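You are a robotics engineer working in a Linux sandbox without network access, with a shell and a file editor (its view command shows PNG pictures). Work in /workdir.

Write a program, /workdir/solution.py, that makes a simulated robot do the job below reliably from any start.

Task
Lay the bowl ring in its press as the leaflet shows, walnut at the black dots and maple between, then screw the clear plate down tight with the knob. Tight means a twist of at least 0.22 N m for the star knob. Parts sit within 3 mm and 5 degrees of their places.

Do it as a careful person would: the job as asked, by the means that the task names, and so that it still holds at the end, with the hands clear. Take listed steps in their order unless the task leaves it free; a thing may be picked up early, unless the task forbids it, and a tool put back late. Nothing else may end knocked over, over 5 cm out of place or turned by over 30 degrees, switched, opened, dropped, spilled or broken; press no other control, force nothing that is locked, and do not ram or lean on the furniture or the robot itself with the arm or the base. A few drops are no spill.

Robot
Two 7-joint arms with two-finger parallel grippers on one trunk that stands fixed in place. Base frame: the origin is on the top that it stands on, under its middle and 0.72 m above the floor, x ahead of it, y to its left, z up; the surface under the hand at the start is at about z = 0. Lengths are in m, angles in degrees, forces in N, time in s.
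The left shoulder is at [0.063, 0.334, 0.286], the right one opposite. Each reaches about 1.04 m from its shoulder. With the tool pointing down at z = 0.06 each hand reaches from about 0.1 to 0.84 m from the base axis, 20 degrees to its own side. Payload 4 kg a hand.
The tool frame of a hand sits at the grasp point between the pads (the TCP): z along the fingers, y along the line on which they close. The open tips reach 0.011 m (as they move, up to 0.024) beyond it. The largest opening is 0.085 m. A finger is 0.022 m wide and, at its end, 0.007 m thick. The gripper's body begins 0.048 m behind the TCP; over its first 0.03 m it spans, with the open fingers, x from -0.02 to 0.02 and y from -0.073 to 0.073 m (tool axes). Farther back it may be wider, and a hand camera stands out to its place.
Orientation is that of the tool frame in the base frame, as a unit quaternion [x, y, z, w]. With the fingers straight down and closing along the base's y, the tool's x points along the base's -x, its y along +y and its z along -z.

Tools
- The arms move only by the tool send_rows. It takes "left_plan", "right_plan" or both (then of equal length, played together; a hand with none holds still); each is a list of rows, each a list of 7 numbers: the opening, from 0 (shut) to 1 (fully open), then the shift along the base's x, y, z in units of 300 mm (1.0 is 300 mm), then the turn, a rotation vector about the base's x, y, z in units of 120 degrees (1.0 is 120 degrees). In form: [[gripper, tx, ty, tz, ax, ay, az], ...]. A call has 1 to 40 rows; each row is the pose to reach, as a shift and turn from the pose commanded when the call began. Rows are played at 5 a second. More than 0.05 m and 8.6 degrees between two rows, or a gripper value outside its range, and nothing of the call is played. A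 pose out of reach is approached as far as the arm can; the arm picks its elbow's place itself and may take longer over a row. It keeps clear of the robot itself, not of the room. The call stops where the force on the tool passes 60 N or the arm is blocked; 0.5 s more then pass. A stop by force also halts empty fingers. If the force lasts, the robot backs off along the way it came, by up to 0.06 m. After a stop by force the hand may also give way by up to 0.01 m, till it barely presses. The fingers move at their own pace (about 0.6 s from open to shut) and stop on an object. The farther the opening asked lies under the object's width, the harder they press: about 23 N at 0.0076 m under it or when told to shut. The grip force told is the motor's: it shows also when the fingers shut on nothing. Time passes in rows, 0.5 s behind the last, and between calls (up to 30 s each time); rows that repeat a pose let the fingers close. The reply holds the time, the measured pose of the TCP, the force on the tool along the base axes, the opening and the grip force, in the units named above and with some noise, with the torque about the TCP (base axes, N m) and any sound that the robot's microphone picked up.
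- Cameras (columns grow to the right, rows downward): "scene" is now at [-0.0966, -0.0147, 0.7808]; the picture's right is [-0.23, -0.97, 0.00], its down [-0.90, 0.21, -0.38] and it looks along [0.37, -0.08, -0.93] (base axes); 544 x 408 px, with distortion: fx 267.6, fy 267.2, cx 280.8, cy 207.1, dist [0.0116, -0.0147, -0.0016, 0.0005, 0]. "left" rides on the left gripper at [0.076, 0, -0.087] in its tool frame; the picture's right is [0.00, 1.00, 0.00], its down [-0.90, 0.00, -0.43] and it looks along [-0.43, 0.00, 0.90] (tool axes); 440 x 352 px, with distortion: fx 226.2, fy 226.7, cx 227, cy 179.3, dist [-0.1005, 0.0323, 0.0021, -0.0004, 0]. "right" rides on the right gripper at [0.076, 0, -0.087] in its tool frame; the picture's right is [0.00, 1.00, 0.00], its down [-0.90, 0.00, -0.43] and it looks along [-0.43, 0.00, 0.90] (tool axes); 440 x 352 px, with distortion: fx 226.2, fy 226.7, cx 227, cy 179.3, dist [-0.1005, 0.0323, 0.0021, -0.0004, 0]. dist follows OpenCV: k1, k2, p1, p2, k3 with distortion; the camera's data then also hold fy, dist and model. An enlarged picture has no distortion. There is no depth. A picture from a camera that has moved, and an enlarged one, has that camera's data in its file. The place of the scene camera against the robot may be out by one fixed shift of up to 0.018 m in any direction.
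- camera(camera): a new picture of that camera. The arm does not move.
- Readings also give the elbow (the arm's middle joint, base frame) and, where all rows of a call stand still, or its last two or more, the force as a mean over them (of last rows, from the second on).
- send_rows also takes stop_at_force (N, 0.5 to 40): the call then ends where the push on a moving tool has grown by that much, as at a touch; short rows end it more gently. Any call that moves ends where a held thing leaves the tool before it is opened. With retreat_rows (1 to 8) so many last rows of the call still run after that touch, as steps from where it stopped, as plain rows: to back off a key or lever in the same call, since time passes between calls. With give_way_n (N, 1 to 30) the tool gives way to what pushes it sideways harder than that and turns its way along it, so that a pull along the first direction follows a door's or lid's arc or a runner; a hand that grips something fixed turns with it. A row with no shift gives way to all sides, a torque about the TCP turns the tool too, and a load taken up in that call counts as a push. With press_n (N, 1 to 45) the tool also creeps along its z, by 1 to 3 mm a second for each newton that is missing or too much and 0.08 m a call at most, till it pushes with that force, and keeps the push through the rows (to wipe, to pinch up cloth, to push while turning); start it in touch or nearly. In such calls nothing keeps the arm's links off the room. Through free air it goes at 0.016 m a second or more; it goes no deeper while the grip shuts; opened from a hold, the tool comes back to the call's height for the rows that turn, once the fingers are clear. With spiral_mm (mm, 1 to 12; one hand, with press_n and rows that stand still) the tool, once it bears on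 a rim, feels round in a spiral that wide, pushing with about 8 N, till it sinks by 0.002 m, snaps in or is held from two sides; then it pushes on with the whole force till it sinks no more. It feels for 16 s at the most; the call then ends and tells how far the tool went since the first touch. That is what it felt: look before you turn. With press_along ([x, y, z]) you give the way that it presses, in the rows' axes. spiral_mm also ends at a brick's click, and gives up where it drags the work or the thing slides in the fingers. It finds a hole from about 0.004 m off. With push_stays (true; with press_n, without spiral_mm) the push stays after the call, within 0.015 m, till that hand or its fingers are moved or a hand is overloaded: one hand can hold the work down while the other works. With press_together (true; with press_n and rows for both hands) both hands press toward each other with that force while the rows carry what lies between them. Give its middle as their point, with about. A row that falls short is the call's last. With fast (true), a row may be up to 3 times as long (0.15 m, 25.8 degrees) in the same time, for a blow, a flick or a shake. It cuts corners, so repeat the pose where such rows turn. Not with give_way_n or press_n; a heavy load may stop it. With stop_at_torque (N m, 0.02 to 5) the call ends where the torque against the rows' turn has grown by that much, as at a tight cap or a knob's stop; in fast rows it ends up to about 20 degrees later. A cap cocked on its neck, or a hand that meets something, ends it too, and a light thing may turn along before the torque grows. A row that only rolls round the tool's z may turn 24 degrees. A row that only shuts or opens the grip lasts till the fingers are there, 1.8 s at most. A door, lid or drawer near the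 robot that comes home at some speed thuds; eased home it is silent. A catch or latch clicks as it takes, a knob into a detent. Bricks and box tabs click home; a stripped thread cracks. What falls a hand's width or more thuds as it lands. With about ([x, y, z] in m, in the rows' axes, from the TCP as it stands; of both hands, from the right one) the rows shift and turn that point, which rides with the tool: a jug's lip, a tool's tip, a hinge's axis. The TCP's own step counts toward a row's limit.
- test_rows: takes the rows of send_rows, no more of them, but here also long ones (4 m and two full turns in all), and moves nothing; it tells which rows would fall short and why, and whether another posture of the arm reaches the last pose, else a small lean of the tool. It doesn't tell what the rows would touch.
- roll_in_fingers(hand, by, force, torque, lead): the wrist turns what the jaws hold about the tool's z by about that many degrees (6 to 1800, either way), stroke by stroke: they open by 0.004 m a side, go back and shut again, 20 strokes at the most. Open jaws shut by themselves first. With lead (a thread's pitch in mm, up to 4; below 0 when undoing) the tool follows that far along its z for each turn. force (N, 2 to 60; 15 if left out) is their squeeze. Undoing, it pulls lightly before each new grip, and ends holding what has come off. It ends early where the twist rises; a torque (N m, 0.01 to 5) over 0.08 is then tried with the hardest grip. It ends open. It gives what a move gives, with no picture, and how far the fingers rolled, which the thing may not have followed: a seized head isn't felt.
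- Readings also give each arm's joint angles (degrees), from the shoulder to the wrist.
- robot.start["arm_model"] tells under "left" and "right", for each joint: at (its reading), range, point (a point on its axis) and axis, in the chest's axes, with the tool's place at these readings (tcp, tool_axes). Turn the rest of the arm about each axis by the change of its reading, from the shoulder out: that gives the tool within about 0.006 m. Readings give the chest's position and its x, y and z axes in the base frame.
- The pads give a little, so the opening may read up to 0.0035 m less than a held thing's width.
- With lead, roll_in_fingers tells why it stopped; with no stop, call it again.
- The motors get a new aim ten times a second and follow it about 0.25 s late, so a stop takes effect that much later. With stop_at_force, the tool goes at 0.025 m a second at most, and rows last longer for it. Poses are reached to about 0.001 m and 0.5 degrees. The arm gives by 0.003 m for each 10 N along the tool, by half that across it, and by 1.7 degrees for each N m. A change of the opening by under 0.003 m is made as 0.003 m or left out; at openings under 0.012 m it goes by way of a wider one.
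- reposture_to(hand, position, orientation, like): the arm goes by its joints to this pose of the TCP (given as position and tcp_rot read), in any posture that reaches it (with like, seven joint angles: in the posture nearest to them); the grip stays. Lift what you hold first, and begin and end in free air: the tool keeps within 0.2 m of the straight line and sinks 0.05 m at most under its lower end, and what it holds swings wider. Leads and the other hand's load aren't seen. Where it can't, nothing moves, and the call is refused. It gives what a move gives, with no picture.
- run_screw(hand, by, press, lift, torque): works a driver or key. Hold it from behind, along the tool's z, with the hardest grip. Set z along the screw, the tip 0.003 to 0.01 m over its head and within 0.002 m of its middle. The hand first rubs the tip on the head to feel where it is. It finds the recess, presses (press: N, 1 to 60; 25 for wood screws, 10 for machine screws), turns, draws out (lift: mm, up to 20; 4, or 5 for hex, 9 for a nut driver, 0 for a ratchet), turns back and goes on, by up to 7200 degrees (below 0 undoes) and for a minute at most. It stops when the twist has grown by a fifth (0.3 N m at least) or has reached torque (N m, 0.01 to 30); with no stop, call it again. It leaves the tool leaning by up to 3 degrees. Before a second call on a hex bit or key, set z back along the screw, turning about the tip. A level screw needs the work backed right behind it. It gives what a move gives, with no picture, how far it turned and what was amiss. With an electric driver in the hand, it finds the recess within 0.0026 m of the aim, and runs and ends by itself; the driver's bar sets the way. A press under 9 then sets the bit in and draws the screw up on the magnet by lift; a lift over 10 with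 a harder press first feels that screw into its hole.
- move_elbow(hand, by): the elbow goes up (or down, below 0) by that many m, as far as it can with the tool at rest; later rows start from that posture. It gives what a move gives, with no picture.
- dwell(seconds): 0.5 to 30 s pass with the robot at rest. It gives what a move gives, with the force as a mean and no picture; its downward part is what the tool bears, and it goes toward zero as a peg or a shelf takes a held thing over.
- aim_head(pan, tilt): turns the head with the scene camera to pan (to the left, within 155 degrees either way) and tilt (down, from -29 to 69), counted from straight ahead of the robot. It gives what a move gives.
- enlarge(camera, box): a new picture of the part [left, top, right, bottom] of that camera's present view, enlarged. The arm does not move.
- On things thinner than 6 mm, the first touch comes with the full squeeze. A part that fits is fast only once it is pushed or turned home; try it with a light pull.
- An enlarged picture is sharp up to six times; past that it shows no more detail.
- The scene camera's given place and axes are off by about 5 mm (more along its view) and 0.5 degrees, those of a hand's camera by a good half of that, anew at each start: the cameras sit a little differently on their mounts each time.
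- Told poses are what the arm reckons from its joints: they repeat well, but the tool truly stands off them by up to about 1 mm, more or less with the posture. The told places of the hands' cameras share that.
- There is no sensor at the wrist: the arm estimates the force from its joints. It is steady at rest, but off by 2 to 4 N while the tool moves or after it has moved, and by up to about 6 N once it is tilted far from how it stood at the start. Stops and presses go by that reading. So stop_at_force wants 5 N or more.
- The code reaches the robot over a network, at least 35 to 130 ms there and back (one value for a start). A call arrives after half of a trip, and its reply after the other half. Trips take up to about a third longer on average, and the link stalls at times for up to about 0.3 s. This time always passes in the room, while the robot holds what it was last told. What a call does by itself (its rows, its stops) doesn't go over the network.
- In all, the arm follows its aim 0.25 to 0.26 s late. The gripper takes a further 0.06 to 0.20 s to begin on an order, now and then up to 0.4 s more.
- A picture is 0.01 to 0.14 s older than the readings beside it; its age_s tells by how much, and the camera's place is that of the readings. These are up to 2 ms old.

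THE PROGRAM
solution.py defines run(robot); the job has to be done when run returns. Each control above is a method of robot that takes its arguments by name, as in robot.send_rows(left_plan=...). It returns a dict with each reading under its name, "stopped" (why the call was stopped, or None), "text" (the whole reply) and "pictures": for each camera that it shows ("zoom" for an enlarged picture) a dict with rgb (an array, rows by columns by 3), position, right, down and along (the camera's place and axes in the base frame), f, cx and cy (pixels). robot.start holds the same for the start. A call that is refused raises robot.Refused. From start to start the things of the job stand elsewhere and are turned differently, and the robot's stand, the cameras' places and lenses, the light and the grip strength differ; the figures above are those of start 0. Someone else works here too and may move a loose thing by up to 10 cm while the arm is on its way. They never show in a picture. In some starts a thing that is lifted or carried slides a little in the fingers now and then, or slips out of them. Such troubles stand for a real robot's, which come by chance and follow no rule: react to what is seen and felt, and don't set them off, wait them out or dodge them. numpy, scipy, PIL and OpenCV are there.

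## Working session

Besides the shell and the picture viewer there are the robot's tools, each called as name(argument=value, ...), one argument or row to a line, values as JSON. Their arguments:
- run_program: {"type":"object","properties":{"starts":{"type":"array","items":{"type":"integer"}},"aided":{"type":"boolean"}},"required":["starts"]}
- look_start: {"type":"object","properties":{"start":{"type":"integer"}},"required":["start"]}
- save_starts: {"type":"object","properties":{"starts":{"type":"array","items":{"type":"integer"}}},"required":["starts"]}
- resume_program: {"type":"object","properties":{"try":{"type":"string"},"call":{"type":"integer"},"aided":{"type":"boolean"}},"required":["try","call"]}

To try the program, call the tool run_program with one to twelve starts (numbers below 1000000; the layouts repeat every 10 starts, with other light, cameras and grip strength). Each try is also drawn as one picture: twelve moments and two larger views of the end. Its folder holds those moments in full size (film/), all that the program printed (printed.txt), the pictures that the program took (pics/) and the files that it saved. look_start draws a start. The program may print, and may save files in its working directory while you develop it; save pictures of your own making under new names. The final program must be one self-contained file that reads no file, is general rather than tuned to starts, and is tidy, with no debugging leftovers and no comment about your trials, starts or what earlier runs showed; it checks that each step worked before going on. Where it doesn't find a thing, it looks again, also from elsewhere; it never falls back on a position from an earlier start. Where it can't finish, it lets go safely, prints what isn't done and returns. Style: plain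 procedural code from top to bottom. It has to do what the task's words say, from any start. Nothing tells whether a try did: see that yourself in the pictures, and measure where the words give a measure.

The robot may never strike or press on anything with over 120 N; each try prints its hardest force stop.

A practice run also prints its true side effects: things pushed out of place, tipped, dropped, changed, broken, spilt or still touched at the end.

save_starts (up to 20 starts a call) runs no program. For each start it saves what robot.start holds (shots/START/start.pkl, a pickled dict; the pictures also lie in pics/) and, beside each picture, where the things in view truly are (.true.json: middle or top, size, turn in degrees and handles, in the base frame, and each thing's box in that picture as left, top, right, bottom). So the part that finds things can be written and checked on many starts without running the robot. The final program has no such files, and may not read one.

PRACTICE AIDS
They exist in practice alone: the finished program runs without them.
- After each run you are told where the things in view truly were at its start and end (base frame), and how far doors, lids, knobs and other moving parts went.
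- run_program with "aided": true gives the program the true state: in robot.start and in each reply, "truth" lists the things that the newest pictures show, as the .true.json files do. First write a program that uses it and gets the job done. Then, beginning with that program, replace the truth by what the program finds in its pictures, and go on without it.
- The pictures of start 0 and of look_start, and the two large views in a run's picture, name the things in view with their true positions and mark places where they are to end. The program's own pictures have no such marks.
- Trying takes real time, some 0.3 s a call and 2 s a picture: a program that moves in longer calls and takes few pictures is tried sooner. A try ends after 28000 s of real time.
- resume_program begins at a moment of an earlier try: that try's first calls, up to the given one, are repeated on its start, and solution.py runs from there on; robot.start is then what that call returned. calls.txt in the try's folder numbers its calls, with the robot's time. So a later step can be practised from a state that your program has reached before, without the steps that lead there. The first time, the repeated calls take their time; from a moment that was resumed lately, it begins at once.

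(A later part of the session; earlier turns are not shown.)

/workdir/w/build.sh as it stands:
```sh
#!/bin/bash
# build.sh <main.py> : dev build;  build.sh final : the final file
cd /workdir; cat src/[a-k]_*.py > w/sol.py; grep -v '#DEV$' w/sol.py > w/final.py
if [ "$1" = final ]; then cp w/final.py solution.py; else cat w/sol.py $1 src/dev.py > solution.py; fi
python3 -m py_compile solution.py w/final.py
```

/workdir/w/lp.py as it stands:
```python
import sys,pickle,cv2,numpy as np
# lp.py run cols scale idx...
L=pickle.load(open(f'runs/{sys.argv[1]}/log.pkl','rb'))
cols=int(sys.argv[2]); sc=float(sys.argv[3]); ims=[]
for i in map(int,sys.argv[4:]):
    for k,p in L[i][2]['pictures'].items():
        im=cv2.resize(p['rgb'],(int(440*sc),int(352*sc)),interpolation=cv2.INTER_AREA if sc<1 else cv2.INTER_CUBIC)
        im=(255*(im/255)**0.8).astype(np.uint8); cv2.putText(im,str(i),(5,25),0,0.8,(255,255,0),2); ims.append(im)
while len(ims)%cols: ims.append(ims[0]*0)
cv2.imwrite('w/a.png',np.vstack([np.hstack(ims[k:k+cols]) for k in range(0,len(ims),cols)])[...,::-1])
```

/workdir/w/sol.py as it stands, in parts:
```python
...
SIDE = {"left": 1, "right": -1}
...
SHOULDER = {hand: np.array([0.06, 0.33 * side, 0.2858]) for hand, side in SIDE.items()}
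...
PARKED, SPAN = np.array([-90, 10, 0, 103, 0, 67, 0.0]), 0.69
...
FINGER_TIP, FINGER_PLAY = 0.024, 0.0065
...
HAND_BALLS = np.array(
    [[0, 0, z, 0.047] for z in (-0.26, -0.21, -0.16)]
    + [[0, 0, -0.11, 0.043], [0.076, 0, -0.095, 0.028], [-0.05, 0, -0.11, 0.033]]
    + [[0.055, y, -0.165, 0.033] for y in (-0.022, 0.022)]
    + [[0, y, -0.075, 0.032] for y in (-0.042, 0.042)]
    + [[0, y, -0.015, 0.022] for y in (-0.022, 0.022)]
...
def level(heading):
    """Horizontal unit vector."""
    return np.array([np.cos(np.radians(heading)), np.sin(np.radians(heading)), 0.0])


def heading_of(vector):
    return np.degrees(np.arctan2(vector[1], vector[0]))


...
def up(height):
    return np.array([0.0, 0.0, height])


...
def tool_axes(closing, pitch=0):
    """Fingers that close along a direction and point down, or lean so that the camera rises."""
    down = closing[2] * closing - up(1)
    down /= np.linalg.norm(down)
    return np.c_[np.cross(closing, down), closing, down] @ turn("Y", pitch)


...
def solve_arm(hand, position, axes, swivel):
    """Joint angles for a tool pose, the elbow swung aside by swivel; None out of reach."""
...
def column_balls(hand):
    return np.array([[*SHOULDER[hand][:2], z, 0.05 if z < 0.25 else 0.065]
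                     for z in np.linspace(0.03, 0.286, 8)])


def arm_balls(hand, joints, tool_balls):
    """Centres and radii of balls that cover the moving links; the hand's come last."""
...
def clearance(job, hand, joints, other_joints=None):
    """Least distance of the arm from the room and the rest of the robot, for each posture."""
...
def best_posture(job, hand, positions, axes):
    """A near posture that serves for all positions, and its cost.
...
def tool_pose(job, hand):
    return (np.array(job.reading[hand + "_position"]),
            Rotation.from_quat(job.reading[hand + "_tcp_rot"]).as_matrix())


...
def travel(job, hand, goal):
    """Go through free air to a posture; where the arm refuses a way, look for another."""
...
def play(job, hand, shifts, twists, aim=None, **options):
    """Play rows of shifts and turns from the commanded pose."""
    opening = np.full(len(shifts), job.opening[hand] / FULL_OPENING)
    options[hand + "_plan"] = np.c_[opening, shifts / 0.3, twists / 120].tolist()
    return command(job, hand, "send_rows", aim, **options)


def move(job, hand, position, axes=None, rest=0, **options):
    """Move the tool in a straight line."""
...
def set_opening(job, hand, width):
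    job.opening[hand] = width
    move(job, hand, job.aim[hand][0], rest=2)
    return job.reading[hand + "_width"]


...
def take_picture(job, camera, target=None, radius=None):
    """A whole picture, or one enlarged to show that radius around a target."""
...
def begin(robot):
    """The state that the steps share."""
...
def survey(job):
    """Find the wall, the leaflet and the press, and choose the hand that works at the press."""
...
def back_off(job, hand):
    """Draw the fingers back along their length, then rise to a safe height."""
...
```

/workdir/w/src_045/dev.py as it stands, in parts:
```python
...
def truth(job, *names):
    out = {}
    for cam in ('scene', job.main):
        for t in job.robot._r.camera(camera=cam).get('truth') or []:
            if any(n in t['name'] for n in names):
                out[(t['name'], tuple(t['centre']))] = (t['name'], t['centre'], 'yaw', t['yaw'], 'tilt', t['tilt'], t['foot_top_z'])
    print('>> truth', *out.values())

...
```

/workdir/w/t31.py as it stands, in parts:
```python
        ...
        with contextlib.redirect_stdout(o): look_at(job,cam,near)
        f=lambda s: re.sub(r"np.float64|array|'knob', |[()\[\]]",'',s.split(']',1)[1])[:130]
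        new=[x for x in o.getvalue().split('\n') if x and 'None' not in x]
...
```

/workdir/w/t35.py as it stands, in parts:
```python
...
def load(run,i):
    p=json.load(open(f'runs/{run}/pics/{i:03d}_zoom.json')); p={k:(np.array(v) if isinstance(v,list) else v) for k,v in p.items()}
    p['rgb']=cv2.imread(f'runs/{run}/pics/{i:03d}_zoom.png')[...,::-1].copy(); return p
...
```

```bash
cd /workdir; cut -c1-220 runs/047_start64/printed.txt | sed -E 's/np.float64//g; s/array//g; s/, \[\(.*$//' | head -130
```

```text
   #1 repos 231.0s r [0.3955, -0.4165, 0.2252] [0.2, -3.3, 0.1] 0.0335 0.1 [-62, 21, -62, 109, 21, 62, 58]
   #2 repos 237.7s r [0.2246, 0.1414, 0.17] [2.1, -2.7, 1.6] 0.0335 0.0 [69, 32, -1, 87, 0, 59, 138]
   #3 enlarge 
   #4 repos 243.1s r [0.2208, 0.1275, 0.1698] [1.0, -2.4, 1.8] 0.0335 0.1 [70, 31, 0, 90, 0, 58, 49]
   #5 enlarge 
   #6 repos 248.7s r [0.2078, 0.1313, 0.1699] [2.8, -1.9, 2.2] 0.0335 0.0 [71, 31, 0, 90, 0, 57, -42]
   #7 enlarge 
   #8 repos 254.3s r [0.211, 0.1445, 0.1697] [-0.1, 0.6, 2.7] 0.0335 0.1 [73, 32, 1, 88, -1, 59, -131]
   #9 enlarge 
   #10 repos 269.7s r [0.2208, 0.1446, 0.1701] [-0.6, -2.8, 0.5] 0.0335 0.2 [57, 35, -23, 86, 15, 61, 156]
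   #11 enlarge 
   #12 repos 274.6s r [0.2244, 0.1306, 0.1698] [0.6, -1.5, 0.6] 0.0335 0.0 [68, 31, -2, 89, 1, 58, 78]
   #13 enlarge 
   #14 repos 280.2s r [0.2114, 0.1272, 0.1703] [0.6, -0.9, 0.4] 0.0335 0.2 [71, 30, 0, 91, 0, 57, -11]
   #15 enlarge 
   #16 repos 285.7s r [0.2074, 0.1412, 0.1695] [2.3, -3.2, 1.1] 0.0335 0.1 [73, 32, 0, 89, 0, 58, -101]
   #17 enlarge 
calibrated 3 [0.21133, 0.15107, 0.35468, 0.00052, 0.00069, -0.00234, 0.00581, -0.0001, -0.00021] 2.16
>> truth ('walnut segment', [0.26, 0.151, 0.029], 'yaw', -89.0, 'tilt', 0, [0.018, 0.04]) ('walnut segment', [0.211, 0.2, 0.029], 'yaw', 0.0, 'tilt', 0, [0.018, 0.04]) ('walnut segment', [0.091, 0.266, 0.011], 'yaw', 62.
   #18 repos 288.2s r [0.3419, 0.0143, 0.2756] [-0.1, -1.7, 0.8] 0.0335 0.1 [51, 14, 1, 96, 0, 60, -102]
   #19 repos 294.8s r [0.2241, -0.3554, 0.2046] [3.2, -2.0, 1.7] 0.0335 0.1 [-78, -21, -46, 136, -18, 59, -33]
   #20 repos 297.8s r [0.0592, -0.6927, 0.268] [0.8, -2.7, 0.0] 0.0335 0.1 [-90, 10, 0, 102, 0, 67, 0]
   #21 camera 
   #22 enlarge 
   look scene maple [0.028 0.242] ('maple', ([0.0288, 0.2409, 0.011 ]), (-265.6), ([0., 0., 1.]), (0.67)
   look scene walnut [0.089 0.27 ] None
   #23 enlarge 
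   look scene maple [0.028 0.242] None
   look scene walnut [0.089 0.27 ] ('walnut', ([0.0895, 0.269 , 0.011 ]), (61.5), ([0., 0., 1.]), (0.68), [])
   #24 enlarge 
   look scene maple [ 0.206 -0.064] ('maple', ([ 0.2064, -0.062 ,  0.011 ]), (-150.0), ([0., 0., 1.]), (0.65)
   #25 enlarge 
   look scene maple [0.298 0.36 ] ('maple', ([0.3007, 0.361 , 0.011 ]), (-240.3), ([0., 0., 1.]), (0.64)
   look scene plate [0.325 0.485] None
   #26 enlarge 
   look scene plate [0.325 0.485] ('plate', ([0.3222, 0.4819, 0.019 ]), (-88.0), ([0., 0., 1.]), (0.68)
   #27 enlarge 
   look scene knob [0.35  0.033] ('knob', ([0.3478, 0.0323, 0.0165]), (-87.6), ([0., 0., 1.]), (0.64)
   #28 enlarge 
   look scene maple [0.66  0.427] ('maple', ([0.6743, 0.426 , 0.014 ]), (82.0), ([-1.,  0.,  0.]), (0.43)
grasp walnut right 39 [ 0.8   0.59 -0.  ] 0.048 False 0.0 22.7
   #29 send_ 304.5s r [0.0596, -0.6925, 0.2682] [0.7, -2.7, 0.0] 0.0608 0.1 [-89, 10, 0, 102, 0, 67, 0]
   #30 repos 307.7s r [0.3364, -0.5916, 0.1978] [1.6, -2.2, 0.5] 0.0608 0.2 [-36, 17, 9, 108, -3, 55, 39]
   #31 repos 310.9s r [0.306, -0.1906, 0.2262] [1.8, -2.6, 1.8] 0.0608 0.0 [12, 3, -18, 119, 1, 57, 75]
   #32 repos 314.8s r [0.1411, 0.1902, 0.1249] [1.1, -1.6, 0.7] 0.0608 0.0 [46, 37, -22, 111, -56, 25, 114]
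   #33 enlarge 
   look right maple [0.033 0.237] None
   look right walnut [0.091 0.268] ('walnut', ([0.0932, 0.2668, 0.011 ]), (62.5), ([0., 0., 1.]), (0.65)
   #34 send_ 316.8s r [0.1091, 0.2376, 0.0489] [0.0, -0.9, 1.5] 0.0608 0.0 [49, 51, -26, 106, -64, 15, 124]
   #35 send_ 318.5s r [0.0995, 0.2504, 0.0285] [2.1, -1.8, 1.6] 0.0608 0.0 [50, 55, -29, 104, -65, 11, 126]
   #36 send_ 320.1s r [0.0997, 0.2503, 0.0286] [2.1, -1.5, 1.9] 0.0484 39.8 [50, 55, -29, 104, -65, 11, 126]
   #37 send_ 321.6s r [0.0995, 0.2499, 0.0415] [1.6, -2.0, 1.1] 0.0484 40.3 [51, 53, -27, 104, -64, 14, 123]
   #38 send_ 322.7s r [0.0989, 0.2502, 0.0805] [0.2, 0.1, 0.1] 0.0133 0.2 [55, 46, -22, 104, -60, 19, 115] stopped in row 3 (right hand): the held thing left the tool; the commanded pose is now the measured one
Mishap: stopped in row 3 (right hand): the held thing left the tool; the commanded pose is now the measured one.
   #39 send_ 324.2s r [0.0988, 0.2503, 0.0805] [0.3, 0.1, 0.2] 0.0252 0.0 [55, 46, -22, 104, -60, 19, 115]
   #40 send_ 325.2s r [0.1122, 0.232, 0.1075] [1.0, -2.1, 0.5] 0.0252 0.1 [53, 41, -20, 106, -57, 23, 112]
   #41 send_ 326.0s r [0.112, 0.2323, 0.1248] [-0.2, -3.1, 0.7] 0.0252 0.1 [54, 39, -18, 105, -55, 26, 109]
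   #42 send_ 327.8s r [0.1118, 0.2324, 0.1246] [-0.3, -3.2, 0.6] 0.0853 0.0 [54, 39, -18, 105, -55, 26, 109]
   #43 repos 331.5s r [0.2288, 0.1608, 0.1849] [1.2, -0.8, -0.7] 0.0853 0.0 [70, 34, 0, 81, 0, 64, 139]
   #44 enlarge 
   #45 repos 335.3s r [0.2283, 0.1415, 0.185] [2.7, -3.5, 0.0] 0.0853 0.1 [71, 32, 2, 86, -1, 62, 80]
   #46 enlarge 
   #47 repos 338.1s r [0.2105, 0.1313, 0.1853] [2.2, -2.8, 1.6] 0.0853 0.0 [73, 30, 2, 89, -1, 60, 44]
   #48 enlarge 
   #49 repos 342.3s r [0.1941, 0.141, 0.1848] [2.8, -1.5, 0.8] 0.0853 0.0 [73, 30, 0, 88, 0, 60, -19]
   #50 enlarge 
   #51 repos 346.2s r [0.1944, 0.1612, 0.1848] [1.1, -2.1, 4.2] 0.0853 0.1 [74, 33, 0, 84, 0, 62, -79]
   #52 enlarge 
   #53 repos 350.1s r [0.2115, 0.1713, 0.1851] [0.3, -1.7, 1.1] 0.0853 0.0 [73, 34, 1, 81, 0, 64, -137]
   #54 enlarge 
   slot 0 0.039 0.64 [ 0.8   0.43 -0.22]
   slot 1 0.02 0.75 [0.69 0.25 0.27]
   slot 2 0.038 0.81 [ 0.66  0.37 -0.18]
   slot 3 0.019 0.78 [0.75 0.28 0.09]
   slot 4 0.038 0.73 [ 0.64  0.37 -0.28]
   slot 5 0.018 0.86 [0.69 0.26 0.26]
   slot 6 0.017 0.88 [0.74 0.28 0.35]
   slot 7 0.019 0.78 [0.7  0.25 0.43]
stray maple [0.115 0.198 0.045] [ 0.44 -0.9   0.  ] -18.5
   #55 repos 358.3s r [0.386, -0.2924, 0.1833] [-0.2, -2.1, 1.2] 0.0853 0.0 [18, 12, 14, 118, -4, 49, -127]
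   #56 repos 365.6s r [0.0595, -0.6924, 0.2679] [0.8, -0.9, 1.0] 0.0853 0.1 [-88, 10, 2, 102, 0, 67, 1]
   #57 camera 
   #58 enlarge 
   look scene maple [0.028 0.242] None
   look scene walnut [0.074 0.255] ('walnut', ([0.0739, 0.2538, 0.011 ]), (17.5), ([0., 0., 1.]), (0.64), [])
   #59 enlarge 
   look scene maple [0.661 0.427] ('maple', ([0.6744, 0.4261, 0.014 ]), (82.0), ([-1.,  0.,  0.]), (0.43)
grasp walnut right 39 [0.54 0.84 0.  ] 0.049 False 0.5 27.6
   #60 send_ 368.9s r [0.0598, -0.6923, 0.2677] [0.7, -0.9, 1.1] 0.0624 0.0 [-88, 10, 2, 102, 0, 67, 0]
   #61 repos 374.7s r [0.3287, -0.53, 0.1593] [1.4, -2.1, 2.1] 0.0624 0.1 [-37, 15, -1, 119, 0, 45, 98]
   #62 repos 379.3s r [0.3682, -0.1394, 0.1705] [0.7, -3.5, 1.2] 0.0624 0.1 [48, 17, 21, 114, -8, 49, 80]
   #63 repos 382.2s r [0.1589, 0.2051, 0.1252] [0.8, -2.6, 1.7] 0.0624 0.0 [58, 43, 0, 93, -50, 55, 123]
   #64 enlarge 
   look right maple [0.033 0.237] None
   look right walnut [0.076 0.253] ('walnut', ([0.0782, 0.2517, 0.011 ]), (18.6), ([0., 0., 1.]), (0.66)
   #65 send_ 384.2s r [0.1141, 0.235, 0.0487] [0.0, -1.4, 2.1] 0.0624 0.1 [62, 52, -3, 92, -54, 45, 127]
   #66 send_ 385.9s r [0.0992, 0.2435, 0.0292] [1.8, -3.5, 3.0] 0.0624 0.1 [63, 54, -4, 92, -56, 43, 128]
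   #67 send_ 387.7s r [0.0997, 0.2436, 0.0292] [0.9, -3.9, 2.0] 0.0135 0.1 [63, 54, -4, 92, -56, 43, 128]
   #68 send_ 389.1s r [0.1003, 0.2436, 0.0292] [0.9, -3.9, 2.0] 0.0255 0.0 [63, 54, -4, 92, -56, 43, 128]
   #69 send_ 390.2s r [0.1197, 0.2315, 0.0566] [0.0, -0.2, 0.9] 0.0255 0.1 [61, 51, -2, 93, -54, 46, 127]
   #70 send_ 391.6s r [0.1192, 0.2317, 0.1253] [1.5, -2.4, 1.8] 0.0255 0.1 [63, 43, 0, 91, -50, 53, 119]
Mishap: the walnut was not between the fingers.
   #71 repos 397.6s r [0.477, -0.092, 0.1566] [0.7, -1.5, 0.9] 0.0255 0.1 [28, 31, -1, 92, 1, 55, 26]
   #72 repos 403.9s r [0.2409, -0.6775, 0.177] [0.5, -2.1, -0.3] 0.0255 0.0 [-97, 28, -48, 106, 25, 56, 31]
   #73 repos 407.0s r [0.0597, -0.6927, 0.2684] [1.0, -3.4, 1.6] 0.0255 0.0 [-89, 9, 1, 102, 0, 67, 0]
   #74 camera 
   #75 enlarge 
   look scene maple [0.024 0.241] None
   look scene walnut [0.056 0.266] ('walnut', ([0.0551, 0.2642, 0.011 ]), (-31.7), ([0., 0., 1.]), (0.58)
   #76 enlarge 
   look scene maple [0.66  0.427] ('maple', ([0.6743, 0.426 , 0.014 ]), (82.4), ([-1.,  0.,  0.]), (0.43)
grasp walnut left 39 [0.92 0.4  0.  ] 0.046 False 7.9 32.1
   #77 send_ 410.7s l [0.0601, 0.6925, 0.2679] [0.6, -0.7, 0.1] 0.0593 0.0 [-87, 10, 3, 103, 0, 67, 1]
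   #78 repos 412.9s l [0.0883, 0.4925, 0.241] [-0.6, -1.0, -0.2] 0.0593 0.1 [-62, -17, 12, 132, 4, 63, 23]
   #79 repos 420.6s l [0.1064, 0.2235, 0.1473] [0.2, 0.1, 0.0] 0.0593 0.2 [45, 35, -12, 123, 0, 72, 160]
   #80 repos 421.9s l [0.0961, 0.176, 0.1251] [0.1, 2.1, 0.0] 0.0593 0.0 [53, 33, -23, 122, 6, 65, 163]
   #81 enlarge 
   look left maple [0.027 0.238] None
   look left walnut [0.058 0.265] ('walnut', ([0.0565, 0.2628, 0.011 ]), (-32.4), ([0., 0., 1.]), (0.69)
   #82 send_ 424.0s l [0.073, 0.2314, 0.0495] [-0.5, 2.1, 0.1] 0.0593 0.0 [54, 44, -23, 135, 14, 43, 155]
   #83 send_ 425.3s l [0.0712, 0.2358, 0.0435] [0.4, 0.9, -0.4] 0.0593 0.2 [54, 45, -23, 136, 15, 41, 154] stopped in row 2 (left hand): the force on the tool changed by as much as was asked; the commanded pose now lies 
   #84 send_ 426.1s l [0.0715, 0.2348, 0.0435] [0.6, 0.3, -0.9] 0.0593 0.0 [54, 45, -23, 136, 15, 41, 154]
   #85 send_ 427.8s l [0.0715, 0.2352, 0.044] [-0.2, 1.6, -0.1] 0.0133 0.0 [54, 45, -23, 136, 14, 42, 155]
   #86 send_ 429.4s l [0.0715, 0.2353, 0.044] [-0.2, 1.6, -0.2] 0.0252 0.1 [54, 45, -23, 136, 14, 41, 155]
   #87 send_ 430.4s l [0.0804, 0.2143, 0.0716] [0.7, 1.6, -1.2] 0.0252 0.2 [52, 40, -26, 131, 12, 50, 156]
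   #88 send_ 431.6s l [0.0804, 0.215, 0.1253] [0.3, 1.1, -1.2] 0.0252 0.1 [49, 31, -29, 130, 7, 60, 160]
Mishap: the walnut was not between the fingers.
   #89 repos 438.9s l [0.4097, 0.3411, 0.2263] [-0.6, -0.9, -0.7] 0.0252 0.1 [-45, 18, -55, 108, 17, 61, 31]
   #90 repos 442.3s l [0.0597, 0.6921, 0.2683] [-1.5, -0.7, 0.0] 0.0252 0.1 [-90, 10, 0, 103, 0, 67, 0]
   #91 camera 
```

```bash
cd /workdir; for f in runs/0{2,3,4}*/printed.txt; do awk -v f=$f '/^grasp/{g=$0} /^Mishap/ && /left the tool|not between|did not come along/{print f, "|", g, "|", substr($0,9,70)}' $f; done | sed 's/printed.txt//; s/runs.//' | cut -c1-190; sed -n 55,80p runs/045_start64/calls.txt
```

```text
024_start0/ | grasp maple left 0 [0.68 0.73 0.  ] 0.05 False 0.0 7.3 | the maple did not come along.
024_start0/ | grasp plate right 0 [ 1.   -0.07  0.  ] 0.036 False 0.0 5.5 | the plate did not come along.
024_start1/ | grasp maple right 0 [ 1.    0.08 -0.  ] 0.028 True 0.0 1.2 | the maple did not come along.
025_start2/ | grasp maple left 0 [-0.57 -0.82 -0.  ] 0.028 True 0.0 1.5 | the maple did not come along.
025_start2/ | grasp knob left 0 [ 0.89  0.45 -0.  ] 0.043 True 0.0 0.1 | stopped (left hand): the held thing left the tool; the commanded pose 
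025_start2/ | grasp knob left 0 [ 0.43 -0.9  -0.06] 0.043 False 0.0 4.7 | stopped (left hand): the held thing left the tool; the commanded pose 
025_start2/ | grasp knob left 0 [-0.97 -0.26  0.  ] 0.043 False 0.0 4.6 | stopped (left hand): the held thing left the tool; the commanded pose 
025_start2/ | grasp knob left 0 [ 0.29  0.96 -0.04] 0.043 False 0.0 4.4 | stopped (left hand): the held thing left the tool; the commanded pose 
025_start2/ | grasp knob left 0 [-0.15 -0.99 -0.01] 0.043 False 0.0 4.6 | stopped (left hand): the held thing left the tool; the commanded pose 
025_start2/ | grasp knob left 0 [-0.01  1.    0.05] 0.043 False 0.0 4.6 | stopped (left hand): the held thing left the tool; the commanded pose 
025_start2/ | grasp knob left 0 [ 0.04 -1.    0.01] 0.043 False 0.0 4.8 | stopped (left hand): the held thing left the tool; the commanded pose 
025_start2/ | grasp knob left 0 [-0.96 -0.29  0.02] 0.043 False 0.0 4.7 | stopped (left hand): the held thing left the tool; the commanded pose 
029_start12/ | grasp walnut left 39 [-0.22  0.98 -0.  ] 0.05 False 0.0 14.5 | the walnut was not between the fingers.
029_start12/ | grasp walnut left 39 [-0.31  0.95 -0.  ] 0.05 False 0.0 16.2 | the walnut was not between the fingers.
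029_start18/ | grasp walnut left 0 [ 0.92 -0.39 -0.  ] 0.028 True 0.0 3.0 | the walnut was not between the fingers.
029_start23/ | grasp walnut right 0 [-0.94 -0.33 -0.  ] 0.028 True 0.0 4.4 | stopped in row 3 (right hand): the held thing left the tool; the comma
029_start23/ | grasp maple right 13 [-0.42 -0.91 -0.  ] 0.028 False 0.0 18.0 | the maple was not between the fingers.
030_start10/ | grasp walnut left 0 [-0.4  -0.92  0.  ] 0.028 True 0.0 2.1 | stopped (left hand): the held thing left the tool; the commanded pose 
030_start10/ | grasp walnut left 0 [-0.92 -0.4  -0.02] 0.052 False 0.0 9.8 | the walnut was not between the fingers.
030_start10/ | grasp walnut left 0 [-0.31  0.94  0.15] 0.022 False 0.0 7.3 | stopped (left hand): the held thing left the tool; the commanded pose 
030_start4/ | grasp walnut right 0 [-0.9  -0.43  0.  ] 0.028 True 0.0 2.4 | the walnut did not come along.
030_start4/ | grasp plate right 0 [ 1.   -0.03  0.  ] 0.036 True 0.0 0.5 | stopped (right hand): the held thing left the tool; the commanded pose
031_start25/ | grasp walnut right 0 [ 0.28 -0.96  0.  ] 0.028 True 0.0 2.7 | the walnut was not between the fingers.
031_start25/ | grasp maple left 0 [-1.   -0.06 -0.  ] 0.028 False 0.0 8.0 | stopped (left hand): the held thing left the tool; the commanded pose 
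037_start12/ | grasp maple left 26 [-0.81 -0.59  0.  ] 0.052 False 0.0 13.2 | stopped (left hand): the held thing left the tool; the commanded pose 
037_start12/ | grasp maple left 0 [0.18 0.98 0.  ] 0.028 True 0.0 2.4 | stopped in row 4 (left hand): the held thing left the tool; the comman
037_start12/ | grasp maple right 0 [ 0.44 -0.9   0.  ] 0.028 False 0.0 7.3 | stopped (right hand): the held thing left the tool; the commanded pose
037_start12/ | grasp maple left 0 [ 0.88 -0.47  0.  ] 0.028 True 0.0 1.7 | the maple was not between the fingers.
038_start12/ | grasp knob left 13 [-0.4   0.92  0.  ] 0.043 False 0.0 8.0 | the knob was not between the fingers.
038_start12/ | grasp knob left 0 [0.91 0.42 0.  ] 0.043 True 0.0 3.0 | the knob did not come along.
038_start12/ | grasp knob left 0 [ 0.8  -0.6  -0.11] 0.043 False 0.0 7.4 | stopped (left hand): the held thing left the tool; the commanded pose 
039_start40/ |  | stopped (right hand): the held thing left the tool; the commanded pose
039_start43/ |  | the maple was not between the fingers.
039_start48/ |  | stopped (right hand): the held thing left the tool; the commanded pose
039_start48/ |  | stopped (right hand): the held thing left the tool; the commanded pose
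042_start51/ |  | the maple was not between the fingers.
042_start52/ |  | stopped in row 3 (left hand): the held thing left the tool; the comman
042_start52/ |  | stopped (right hand): the held thing left the tool; the commanded pose
042_start53/ |  | stopped (right hand): the held thing left the tool; the commanded pose
042_start53/ |  | stopped in row 2 (right hand): the held thing left the tool; the comma
043_start52/ | grasp maple left 0 [ 0.67 -0.75  0.  ] 0.028 True 0.0 1.9 | stopped in row 5 (left hand): the held thing left the tool; the comman
045_start64/ |  | stopped in row 3 (right hand): the held thing left the tool; the comma
045_start65/ |  | stopped (right hand): the held thing left the tool; the commanded pose
045_start65/ |  | stopped (right hand): the held thing left the tool; the commanded pose
045_start66/ |  | stopped in row 5 (left hand): the held thing left the tool; the comman
047_start64/ | grasp walnut right 39 [ 0.8   0.59 -0.  ] 0.048 False 0.0 22.7 | stopped in row 3 (right hand): the held thing left the tool; the comma
047_start64/ | grasp walnut right 39 [0.54 0.84 0.  ] 0.049 False 0.5 27.6 | the walnut was not between the fingers.
047_start64/ | grasp walnut left 39 [0.92 0.4  0.  ] 0.046 False 7.9 32.1 | the walnut was not between the fingers.
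55 112.2 s send_rows
56 113.5 s send_rows
57 118.1 s send_rows
58 118.9 s send_rows
59 120.3 s send_rows
60 121.8 s send_rows
61 123.2 s send_rows
62 132.0 s reposture_to
63 132.1 s enlarge
64 133.7 s send_rows
65 135.4 s send_rows
66 137.0 s send_rows
67 138.5 s send_rows
68 140.2 s send_rows
69 140.3 s camera
70 143.0 s reposture_to
71 144.2 s send_rows
72 145.6 s send_rows
73 146.6 s send_rows
74 147.5 s send_rows
75 149.1 s send_rows
76 154.4 s reposture_to
77 154.5 s enlarge
78 158.4 s reposture_to
79 158.5 s enlarge
80 161.1 s reposture_to
```

```bash
cd /workdir; cut -c1-220 runs/047_start64/printed.txt | sed -E 's/np.float64//g; s/array//g; s/, \[\(.*$//' | sed -n '130,420p' | grep -E '^grasp|Mishap|look .* walnut|stopped|REFUSED'
```

```text
   look scene walnut [0.061 0.271] ('walnut', ([0.0611, 0.268 , 0.011 ]), (-20.5), ([0., 0., 1.]), (0.63)
Mishap: the walnut lies out of reach.
   look scene walnut [0.525 0.63 ] None
   look scene walnut [0.562 0.618] None
   look left walnut [0.063 0.263] ('walnut', ([0.0472, 0.2427, 0.011 ]), (48.9), ([0., 0., 1.]), (0.38)
Mishap: the walnut lies out of reach.
   look left walnut [0.063 0.262] ('walnut', ([0.0474, 0.2427, 0.011 ]), (49.2), ([0., 0., 1.]), (0.38)
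Mishap: the walnut lies out of reach.
   look scene walnut [0.529 0.628] None
   look scene walnut [0.566 0.616] None
   look left walnut [0.063 0.263] ('walnut', ([0.0473, 0.2437, 0.011 ]), (51.2), ([0., 0., 1.]), (0.39)
Mishap: the walnut lies out of reach.
   look left walnut [0.062 0.262] ('walnut', ([0.0471, 0.2431, 0.011 ]), (47.2), ([0., 0., 1.]), (0.39)
Mishap: the walnut lies out of reach.
   look scene walnut [0.528 0.629] None
   look scene walnut [0.565 0.617] None
   look left walnut [0.063 0.263] ('walnut', ([0.047 , 0.2423, 0.011 ]), (49.0), ([0., 0., 1.]), (0.39)
Mishap: the walnut lies out of reach.
   look left walnut [0.063 0.262] ('walnut', ([0.0464, 0.2428, 0.011 ]), (52.6), ([0., 0., 1.]), (0.39)
Mishap: the walnut lies out of reach.
   look left walnut [0.063 0.262] ('walnut', ([0.0467, 0.2431, 0.011 ]), (51.5), ([0., 0., 1.]), (0.39)
Mishap: the walnut lies out of reach.
   look left walnut [0.063 0.262] ('walnut', ([0.0469, 0.2431, 0.011 ]), (49.0), ([0., 0., 1.]), (0.39)
Mishap: the walnut lies out of reach.
   look left walnut [0.428 0.663] ('walnut', ([0.4344, 0.6696, 0.011 ]), (-202.0), ([0., 0., 1.]), (0.34)
   look left walnut [0.063 0.263] ('walnut', ([0.0469, 0.2436, 0.011 ]), (49.7), ([0., 0., 1.]), (0.39)
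Mishap: the walnut lies out of reach.
   look left walnut [0.063 0.262] ('maple', ([0.045 , 0.2415, 0.011 ]), (49.9), ([0., 0., 1.]), (0.39)
```

```bash
cd /workdir; sed -n '106,112p;196,202p' runs/047_start64/calls.txt; for f in runs/0{2,3,4}*/printed.txt; do awk -v f=$f '/^grasp/{ if (g ~ /(maple|walnut).* 0\.0(4|5)[0-9]* (True|False)/) print f, g, "ok?"; g=$0} /^Mishap/{ if (g ~ /(maple|walnut).* 0\.0(4|5)[0-9]* (True|False)/) print f, g, substr($0,9,60); g=""}' $f; done | sed 's/printed.txt//; s/runs.//' | cut -c1-150; python3 w/lp.py 047_start64 3 1.2 33 64 81
```

```text
106 221.5 s reposture_to
107 225.1 s reposture_to
108 227.1 s reposture_to
109 231.0 s reposture_to
110 237.7 s reposture_to
111 237.8 s enlarge
112 243.1 s reposture_to
196 429.4 s send_rows
197 430.4 s send_rows
198 431.6 s send_rows
199 438.9 s reposture_to
200 442.3 s reposture_to
201 442.4 s camera
202 442.6 s enlarge
024_start0/ grasp maple left 0 [0.68 0.73 0.  ] 0.05 False 0.0 7.3 the maple did not come along.
025_start6/ grasp walnut right 39 [0.99 0.13 0.  ] 0.05 False 0.0 11.4 ok?
029_start12/ grasp walnut left 39 [-0.22  0.98 -0.  ] 0.05 False 0.0 14.5 the walnut was not between the fingers.
029_start12/ grasp walnut left 39 [-0.31  0.95 -0.  ] 0.05 False 0.0 16.2 the walnut was not between the fingers.
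030_start10/ grasp walnut left 0 [-0.92 -0.4  -0.02] 0.052 False 0.0 9.8 the walnut was not between the fingers.
030_start10/ grasp walnut left 0 [-0.68 -0.73 -0.02] 0.052 False 0.0 9.7 the walnut lay astray on the press.
030_start12/ grasp walnut left 26 [-0.21  0.98 -0.  ] 0.052 False 0.0 15.4 ok?
030_start4/ grasp maple right 26 [ 0.08 -1.    0.  ] 0.052 False 0.0 15.2 ok?
031_start25/ grasp maple right 52 [ 0. -1. -0.] 0.052 False 6.7 23.6 the maple is no longer there.
037_start12/ grasp maple left 26 [-0.81 -0.59  0.  ] 0.052 False 0.0 13.2 stopped (left hand): the held thing left the tool; the comma
043_start54/ grasp maple right 26 [ 0.09 -1.    0.  ] 0.052 False 0.0 14.9 the right arm has no clear way.
043_start54/ grasp maple right 26 [ 0.08 -1.    0.  ] 0.052 False 0.0 15.2 ok?
047_start64/ grasp walnut right 39 [ 0.8   0.59 -0.  ] 0.048 False 0.0 22.7 stopped in row 3 (right hand): the held thing left the tool;
047_start64/ grasp walnut right 39 [0.54 0.84 0.  ] 0.049 False 0.5 27.6 the walnut was not between the fingers.
047_start64/ grasp walnut left 39 [0.92 0.4  0.  ] 0.046 False 7.9 32.1 the walnut was not between the fingers.
```

View /workdir/w/a.png

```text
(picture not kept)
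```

```bash
cd /workdir; cat > src/x18.py <<'E'
def run(robot):
    job = begin(SimpleNamespace(start=pickle.load(open('/workdir/shots/64/start.pkl', 'rb')))); survey(job)
    found = np.array([0.21133, 0.15107, 0.35468, 0.00052, 0.00069, -0.00234, 0.00581, -0.0001, -0.00021]); shift = np.array([*found[:2], 0]) - job.press
    job.press, job.press_heading = job.press + shift, found[2]
    job.mount_error[job.main] = found[3:]
    job.mount_error["scene"][:3] = [shift @ job.lens["scene"][key] for key in ("right", "down", "along")]
    job.wall.middle, job.leaflet.middle = job.wall.middle + shift, job.leaflet.middle + shift
    job.robot = robot; job.reading.update(robot.start)
    for h in SIDE: job.aim[h] = tool_pose(job, h); job.opening[h] = min(0.085, job.reading[h + '_width'])
    job.laid = {0, 2, 4}
    truth(job, 'walnut', 'maple')
    top = np.array([0.063, 0.265, 0.022])
    away = level(heading_of(top - SHOULDER['left']))
    best = (np.inf,)
    for hand, pitch, heading in product(SIDE, (-39, -26, 26, 39), range(0, 360, 15)):
        axes = tool_axes(level(heading), pitch)
        position = top - FINGER_TIP * axes[:, 2] - 0.011 * np.sign(axes[2, 0]) * -1 * axes[:, 0]
        q, cost = best_posture(job, hand, [position - 0.1 * axes[:, 2], position, position + 0.05 * away], axes)
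        cost += abs(pitch) / 10 + 2 * (hand != job.main)
        if cost < best[0]: best = (cost, hand, q, position, axes, pitch, heading)
    print(best)
    _, hand, q, position, axes = best[:5]
    set_opening(job, hand, 0.0)
    travel(job, hand, q)
    take_picture(job, hand)
    move(job, hand, position - 0.02 * axes[:, 2] , axes)
    move(job, hand, position + up(0.012))
    move(job, hand, position - up(0.008), stop_at_force=6)
    take_picture(job, hand)
    shifts = np.linspace(0.004, 0.04, 10)[:, None] * away
    play(job, hand, shifts, 0 * shifts, press_n=8, press_along=[0, 0, -1])
    take_picture(job, hand)
    move(job, hand, job.aim[hand][0] + up(0.02))
    back_off(job, hand)
    truth(job, 'walnut', 'maple')
E
w/build.sh src/x18.py
```

```text
(no output)
```

resume_program(
  try="047_start64",
  call=200,
  aided=true,
)

```text
start 64: the program crashed; ended at 443 s after 2 calls; force stops 0; side effects: none; picture: runs/048_start64/film.png
truly, at the start (base frame, m): walnut segment middle [0.249, 0.021, 0.011], turned 83.0 degrees; maple segment middle [0.032, 0.238, 0.011], turned 94.0 degrees; walnut segment middle [0.358, 0.141, 0.011], turned -116.0 degrees; walnut segment middle [0.194, 0.371, 0.011], turned 156.0 degrees; maple segment middle [0.206, -0.058, 0.011], turned -150.0 degrees; walnut segment middle [0.317, -0.208, 0.011], turned -96.0 degrees; maple segment middle [0.298, 0.357, 0.011], turned 119.0 degrees; press plate middle [0.318, 0.475, 0.014], turned -89.0 degrees; star knob middle [0.344, 0.035, 0.012], turned 123.0 degrees; bowl ring leaflet middle [0.528, 0.162, 0.133], turned -81.0 degrees; long walnut strip middle [0.47, 0.65, 0.011], turned -22.0 degrees
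truly, at the end (base frame, m): walnut segment middle [0.26, 0.151, 0.029], turned -89.0 degrees; maple segment middle [0.034, 0.239, 0.011], turned 103.0 degrees; walnut segment middle [0.211, 0.2, 0.029], turned 0.0 degrees; maple segment middle [0.091, 0.419, 0.011], turned 52.0 degrees; walnut segment middle [0.063, 0.265, 0.011], turned -21.0 degrees; maple segment middle [0.206, -0.058, 0.011], turned -150.0 degrees; walnut segment middle [0.161, 0.15, 0.029], turned 90.0 degrees; maple segment middle [0.298, 0.357, 0.011], turned 119.0 degrees; press plate middle [0.318, 0.475, 0.014], turned -89.0 degrees; star knob middle [0.344, 0.035, 0.012], turned 123.0 degrees
>> truth ('walnut segment', [0.26, 0.151, 0.029], 'yaw', -89.0, 'tilt', 0, [0.018, 0.04]) ('maple segment', [0.034, 0.239, 0.011], 'yaw', 103.0, 'tilt', 0, [0.0, 0.022]) ('walnut segment', [0.211, 0.2, 0.029], 'yaw', 0.0, 'tilt', 0, [0.018, 0.04]) ('maple segment', [0.091, 0.419, 0.011], 'yaw', 52.0, 'tilt', 0, [0.0, 0.022]) ('walnut segment', [0.063, 0.265, 0.011], 'yaw', -21.0, 'tilt', 0, [0.0, 0.022]) ('maple segment', [0.206, -0.058, 0.011], 'yaw', -150.0, 'tilt', 0, [0.0, 0.022]) ('walnut segment', [0.161, 0.15, 0.029], 'yaw', 90.0, 'tilt', 0, [0.018, 0.04]) ('maple segment', [0.298, 0.357, 0.011], 'yaw', 119.0, 'tilt', 0, [0.0, 0.022])
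(inf,)
real 2
Traceback (most recent call last):
  File "solution.py", line 1813, in run
    _run(p)
    ~~~~^^^
  File "solution.py", line 1773, in run
    _, hand, q, position, axes = best[:5]
    ^^^^^^^^^^^^^^^^^^^^^^^^^^
ValueError: not enough values to unpack (expected 5, got 1)
```

```bash
cd /workdir; cat > w/t41.py <<'E'
import sys,pickle,json; sys.path.insert(0,'w')
import numpy as np
import sol as S
from sol import *
s=pickle.load(open('shots/64/start.pkl','rb')); job=S.begin(S.SimpleNamespace(start=s)); S.survey(job)
job.press=np.array([0.211,0.151,0]); job.press_heading=0; job.laid={0,2,4}
for h in S.SIDE: job.reading[h+'_joint angles']=S.PARKED
top = np.array([0.063, 0.265, 0.022]); away = level(heading_of(top - SHOULDER['left']))
for hand, pitch, heading in product(SIDE, (-39, -26, 26, 39, 52), range(0, 360, 15)):
    axes = tool_axes(level(heading), pitch)
    if axes[:,2]@away>-0.3: continue
    position = top - FINGER_TIP * axes[:, 2] + 0.011 * np.sign(axes[2, 0]) * axes[:, 0]
    best=None
    for sw in (0,-12,12,-25,25,-40,40,-55,55):
        J=[solve_arm(hand,p,axes,sw) for p in (position - 0.1 * axes[:, 2], position, position + 0.05 * away)]
        if all(q is not None for q in J):
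            g=clearance(job,hand,np.array(J),PARKED)
            c,r=arm_balls(hand,np.array(J),HAND_BALLS); col=(np.linalg.norm(c[1][:,None]-column_balls('left')[:,:3],axis=2)-column_balls('left')[:,3]).min(1)-r
            if best is None or g.min()>best[0].min(): best=(g.round(3),sw,int(col[12:].argmin()),col[12:].min().round(3))
    print(hand,pitch,heading,position.round(3),best)
E
python3 w/t41.py | grep -v None
```

```text
left -39 180 [0.063 0.258 0.048] (array([0.014, 0.003, 0.012]), 0, 13, np.float64(0.003))
left -39 195 [0.065 0.259 0.048] (array([ 0.06 , -0.001,  0.034]), 55, 12, np.float64(-0.001))
left 39 0 [0.063 0.258 0.048] (array([ 0.028, -0.005,  0.012]), 25, 4, np.float64(-0.005))
left 39 15 [0.065 0.259 0.048] (array([ 0.044, -0.005, -0.002]), -25, 4, np.float64(-0.005))
left 52 0 [0.063 0.253 0.045] (array([ 0.005, -0.004, -0.   ]), 55, 12, np.float64(0.006))
left 52 15 [0.066 0.253 0.045] (array([0.049, 0.003, 0.02 ]), 55, 13, np.float64(0.003))
left 52 30 [0.069 0.254 0.045] (array([ 0.062, -0.002,  0.001]), -25, 13, np.float64(-0.002))
left 52 45 [0.072 0.256 0.045] (array([ 0.048, -0.007,  0.001]), -25, 13, np.float64(-0.007))
left 52 60 [0.074 0.259 0.045] (array([ 0.049, -0.012,  0.001]), 12, 13, np.float64(-0.012))
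left 52 300 [0.052 0.259 0.045] (array([-0.047, -0.052, -0.061]), 55, 12, np.float64(-0.013))
left 52 315 [0.054 0.256 0.045] (array([ 0.039, -0.009,  0.015]), -25, 12, np.float64(-0.009))
left 52 330 [0.057 0.254 0.045] (array([-0.015, -0.021, -0.039]), -25, 12, np.float64(-0.004))
left 52 345 [0.06  0.253 0.045] (array([-0.05 , -0.057, -0.046]), 25, 12, np.float64(0.001))
right -39 135 [0.058 0.26  0.048] (array([ 0.008, -0.012, -0.005]), 40, 13, np.float64(-0.012))
right -39 150 [0.06  0.259 0.048] (array([-0.043, -0.008, -0.042]), -25, 13, np.float64(-0.008))
right -39 165 [0.061 0.259 0.048] (array([-0.035, -0.002, -0.032]), -55, 13, np.float64(-0.002))
right -39 180 [0.063 0.258 0.048] (array([0.014, 0.003, 0.012]), -12, 13, np.float64(0.003))
right -39 195 [0.065 0.259 0.048] (array([ 0.06 , -0.001,  0.034]), -55, 12, np.float64(-0.001))
right -39 210 [0.066 0.259 0.048] (array([ 0.057, -0.006,  0.006]), -55, 12, np.float64(-0.006))
right -39 225 [0.068 0.26  0.048] (array([ 0.049, -0.011,  0.006]), -40, 12, np.float64(-0.011))
right -39 240 [0.069 0.262 0.048] (array([ 0.04 , -0.015,  0.006]), -55, 12, np.float64(-0.015))
right -26 150 [0.063 0.264 0.048] (array([ 0.006, -0.014,  0.008]), 0, 5, np.float64(-0.014))
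right -26 165 [0.063 0.264 0.048] (array([ 0.017, -0.014,  0.026]), -55, 5, np.float64(-0.014))
right -26 180 [0.063 0.264 0.048] (array([ 0.018, -0.014,  0.036]), -55, 5, np.float64(-0.014))
right -26 195 [0.063 0.264 0.048] (array([ 0.017, -0.014,  0.036]), -55, 5, np.float64(-0.014))
right -26 210 [0.063 0.264 0.048] (array([ 0.015, -0.014,  0.032]), 0, 5, np.float64(-0.014))
right -26 225 [0.063 0.265 0.048] (array([ 0.011, -0.015,  0.032]), -40, 5, np.float64(-0.015))
right 26 0 [0.063 0.264 0.048] (array([-0.005, -0.038,  0.012]), -55, 4, np.float64(-0.038))
right 26 15 [0.063 0.264 0.048] (array([-0.005, -0.037,  0.012]), -55, 4, np.float64(-0.037))
right 26 30 [0.063 0.264 0.048] (array([-0.007, -0.033,  0.015]), 0, 4, np.float64(-0.033))
right 26 45 [0.063 0.265 0.048] (array([-0.009, -0.028,  0.02 ]), 0, 4, np.float64(-0.028))
right 26 330 [0.063 0.264 0.048] (array([-0.007, -0.032,  0.017]), -55, 4, np.float64(-0.032))
right 26 345 [0.063 0.264 0.048] (array([-0.006, -0.036,  0.013]), -55, 4, np.float64(-0.036))
right 39 0 [0.063 0.258 0.048] (array([ 0.028, -0.005,  0.012]), 0, 4, np.float64(-0.005))
right 39 15 [0.065 0.259 0.048] (array([ 0.047, -0.005,  0.034]), 0, 4, np.float64(-0.005))
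right 39 30 [0.066 0.259 0.048] (array([ 0.044, -0.006,  0.029]), 0, 4, np.float64(-0.006))
right 39 45 [0.068 0.26  0.048] (array([ 0.039, -0.011,  0.029]), -55, 13, np.float64(-0.011))
right 39 60 [0.069 0.262 0.048] (array([ 0.032, -0.015,  0.029]), -55, 13, np.float64(-0.015))
right 39 315 [0.058 0.26  0.048] (array([ 0.008, -0.012, -0.005]), 40, 12, np.float64(-0.012))
right 39 330 [0.06  0.259 0.048] (array([-0.043, -0.008, -0.042]), -25, 12, np.float64(-0.008))
right 39 345 [0.061 0.259 0.048] (array([-0.035, -0.006, -0.032]), -55, 4, np.float64(-0.006))
right 52 15 [0.066 0.253 0.045] (array([0.049, 0.003, 0.02 ]), -55, 13, np.float64(0.003))
right 52 30 [0.069 0.254 0.045] (array([ 0.062, -0.002,  0.001]), 0, 13, np.float64(-0.002))
right 52 45 [0.072 0.256 0.045] (array([ 0.048, -0.007,  0.001]), 0, 13, np.float64(-0.007))
right 52 60 [0.074 0.259 0.045] (array([ 0.049, -0.012,  0.001]), 0, 13, np.float64(-0.012))
right 52 300 [0.052 0.259 0.045] (array([ 0.054, -0.013,  0.036]), 25, 12, np.float64(-0.013))
right 52 315 [0.054 0.256 0.045] (array([ 0.039, -0.009,  0.015]), 25, 12, np.float64(-0.009))
right 52 330 [0.057 0.254 0.045] (array([-0.015, -0.021, -0.039]), 25, 12, np.float64(-0.004))
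right 52 345 [0.06  0.253 0.045] (array([-0.05 , -0.057, -0.046]), 0, 12, np.float64(0.001))
```

```bash
cd /workdir; sed -i 's/\[position - 0.1 \* axes\[:, 2\], position, position + 0.05 \* away\]/[position - 0.1 * axes[:, 2], position + 0.012 * away, position + 0.05 * away]/; s/top = np.array(\[0.063, 0.265, 0.022\])/top = np.array([0.063, 0.267, 0.022])/' src/x18.py; w/build.sh src/x18.py
```

```text
(no output)
```

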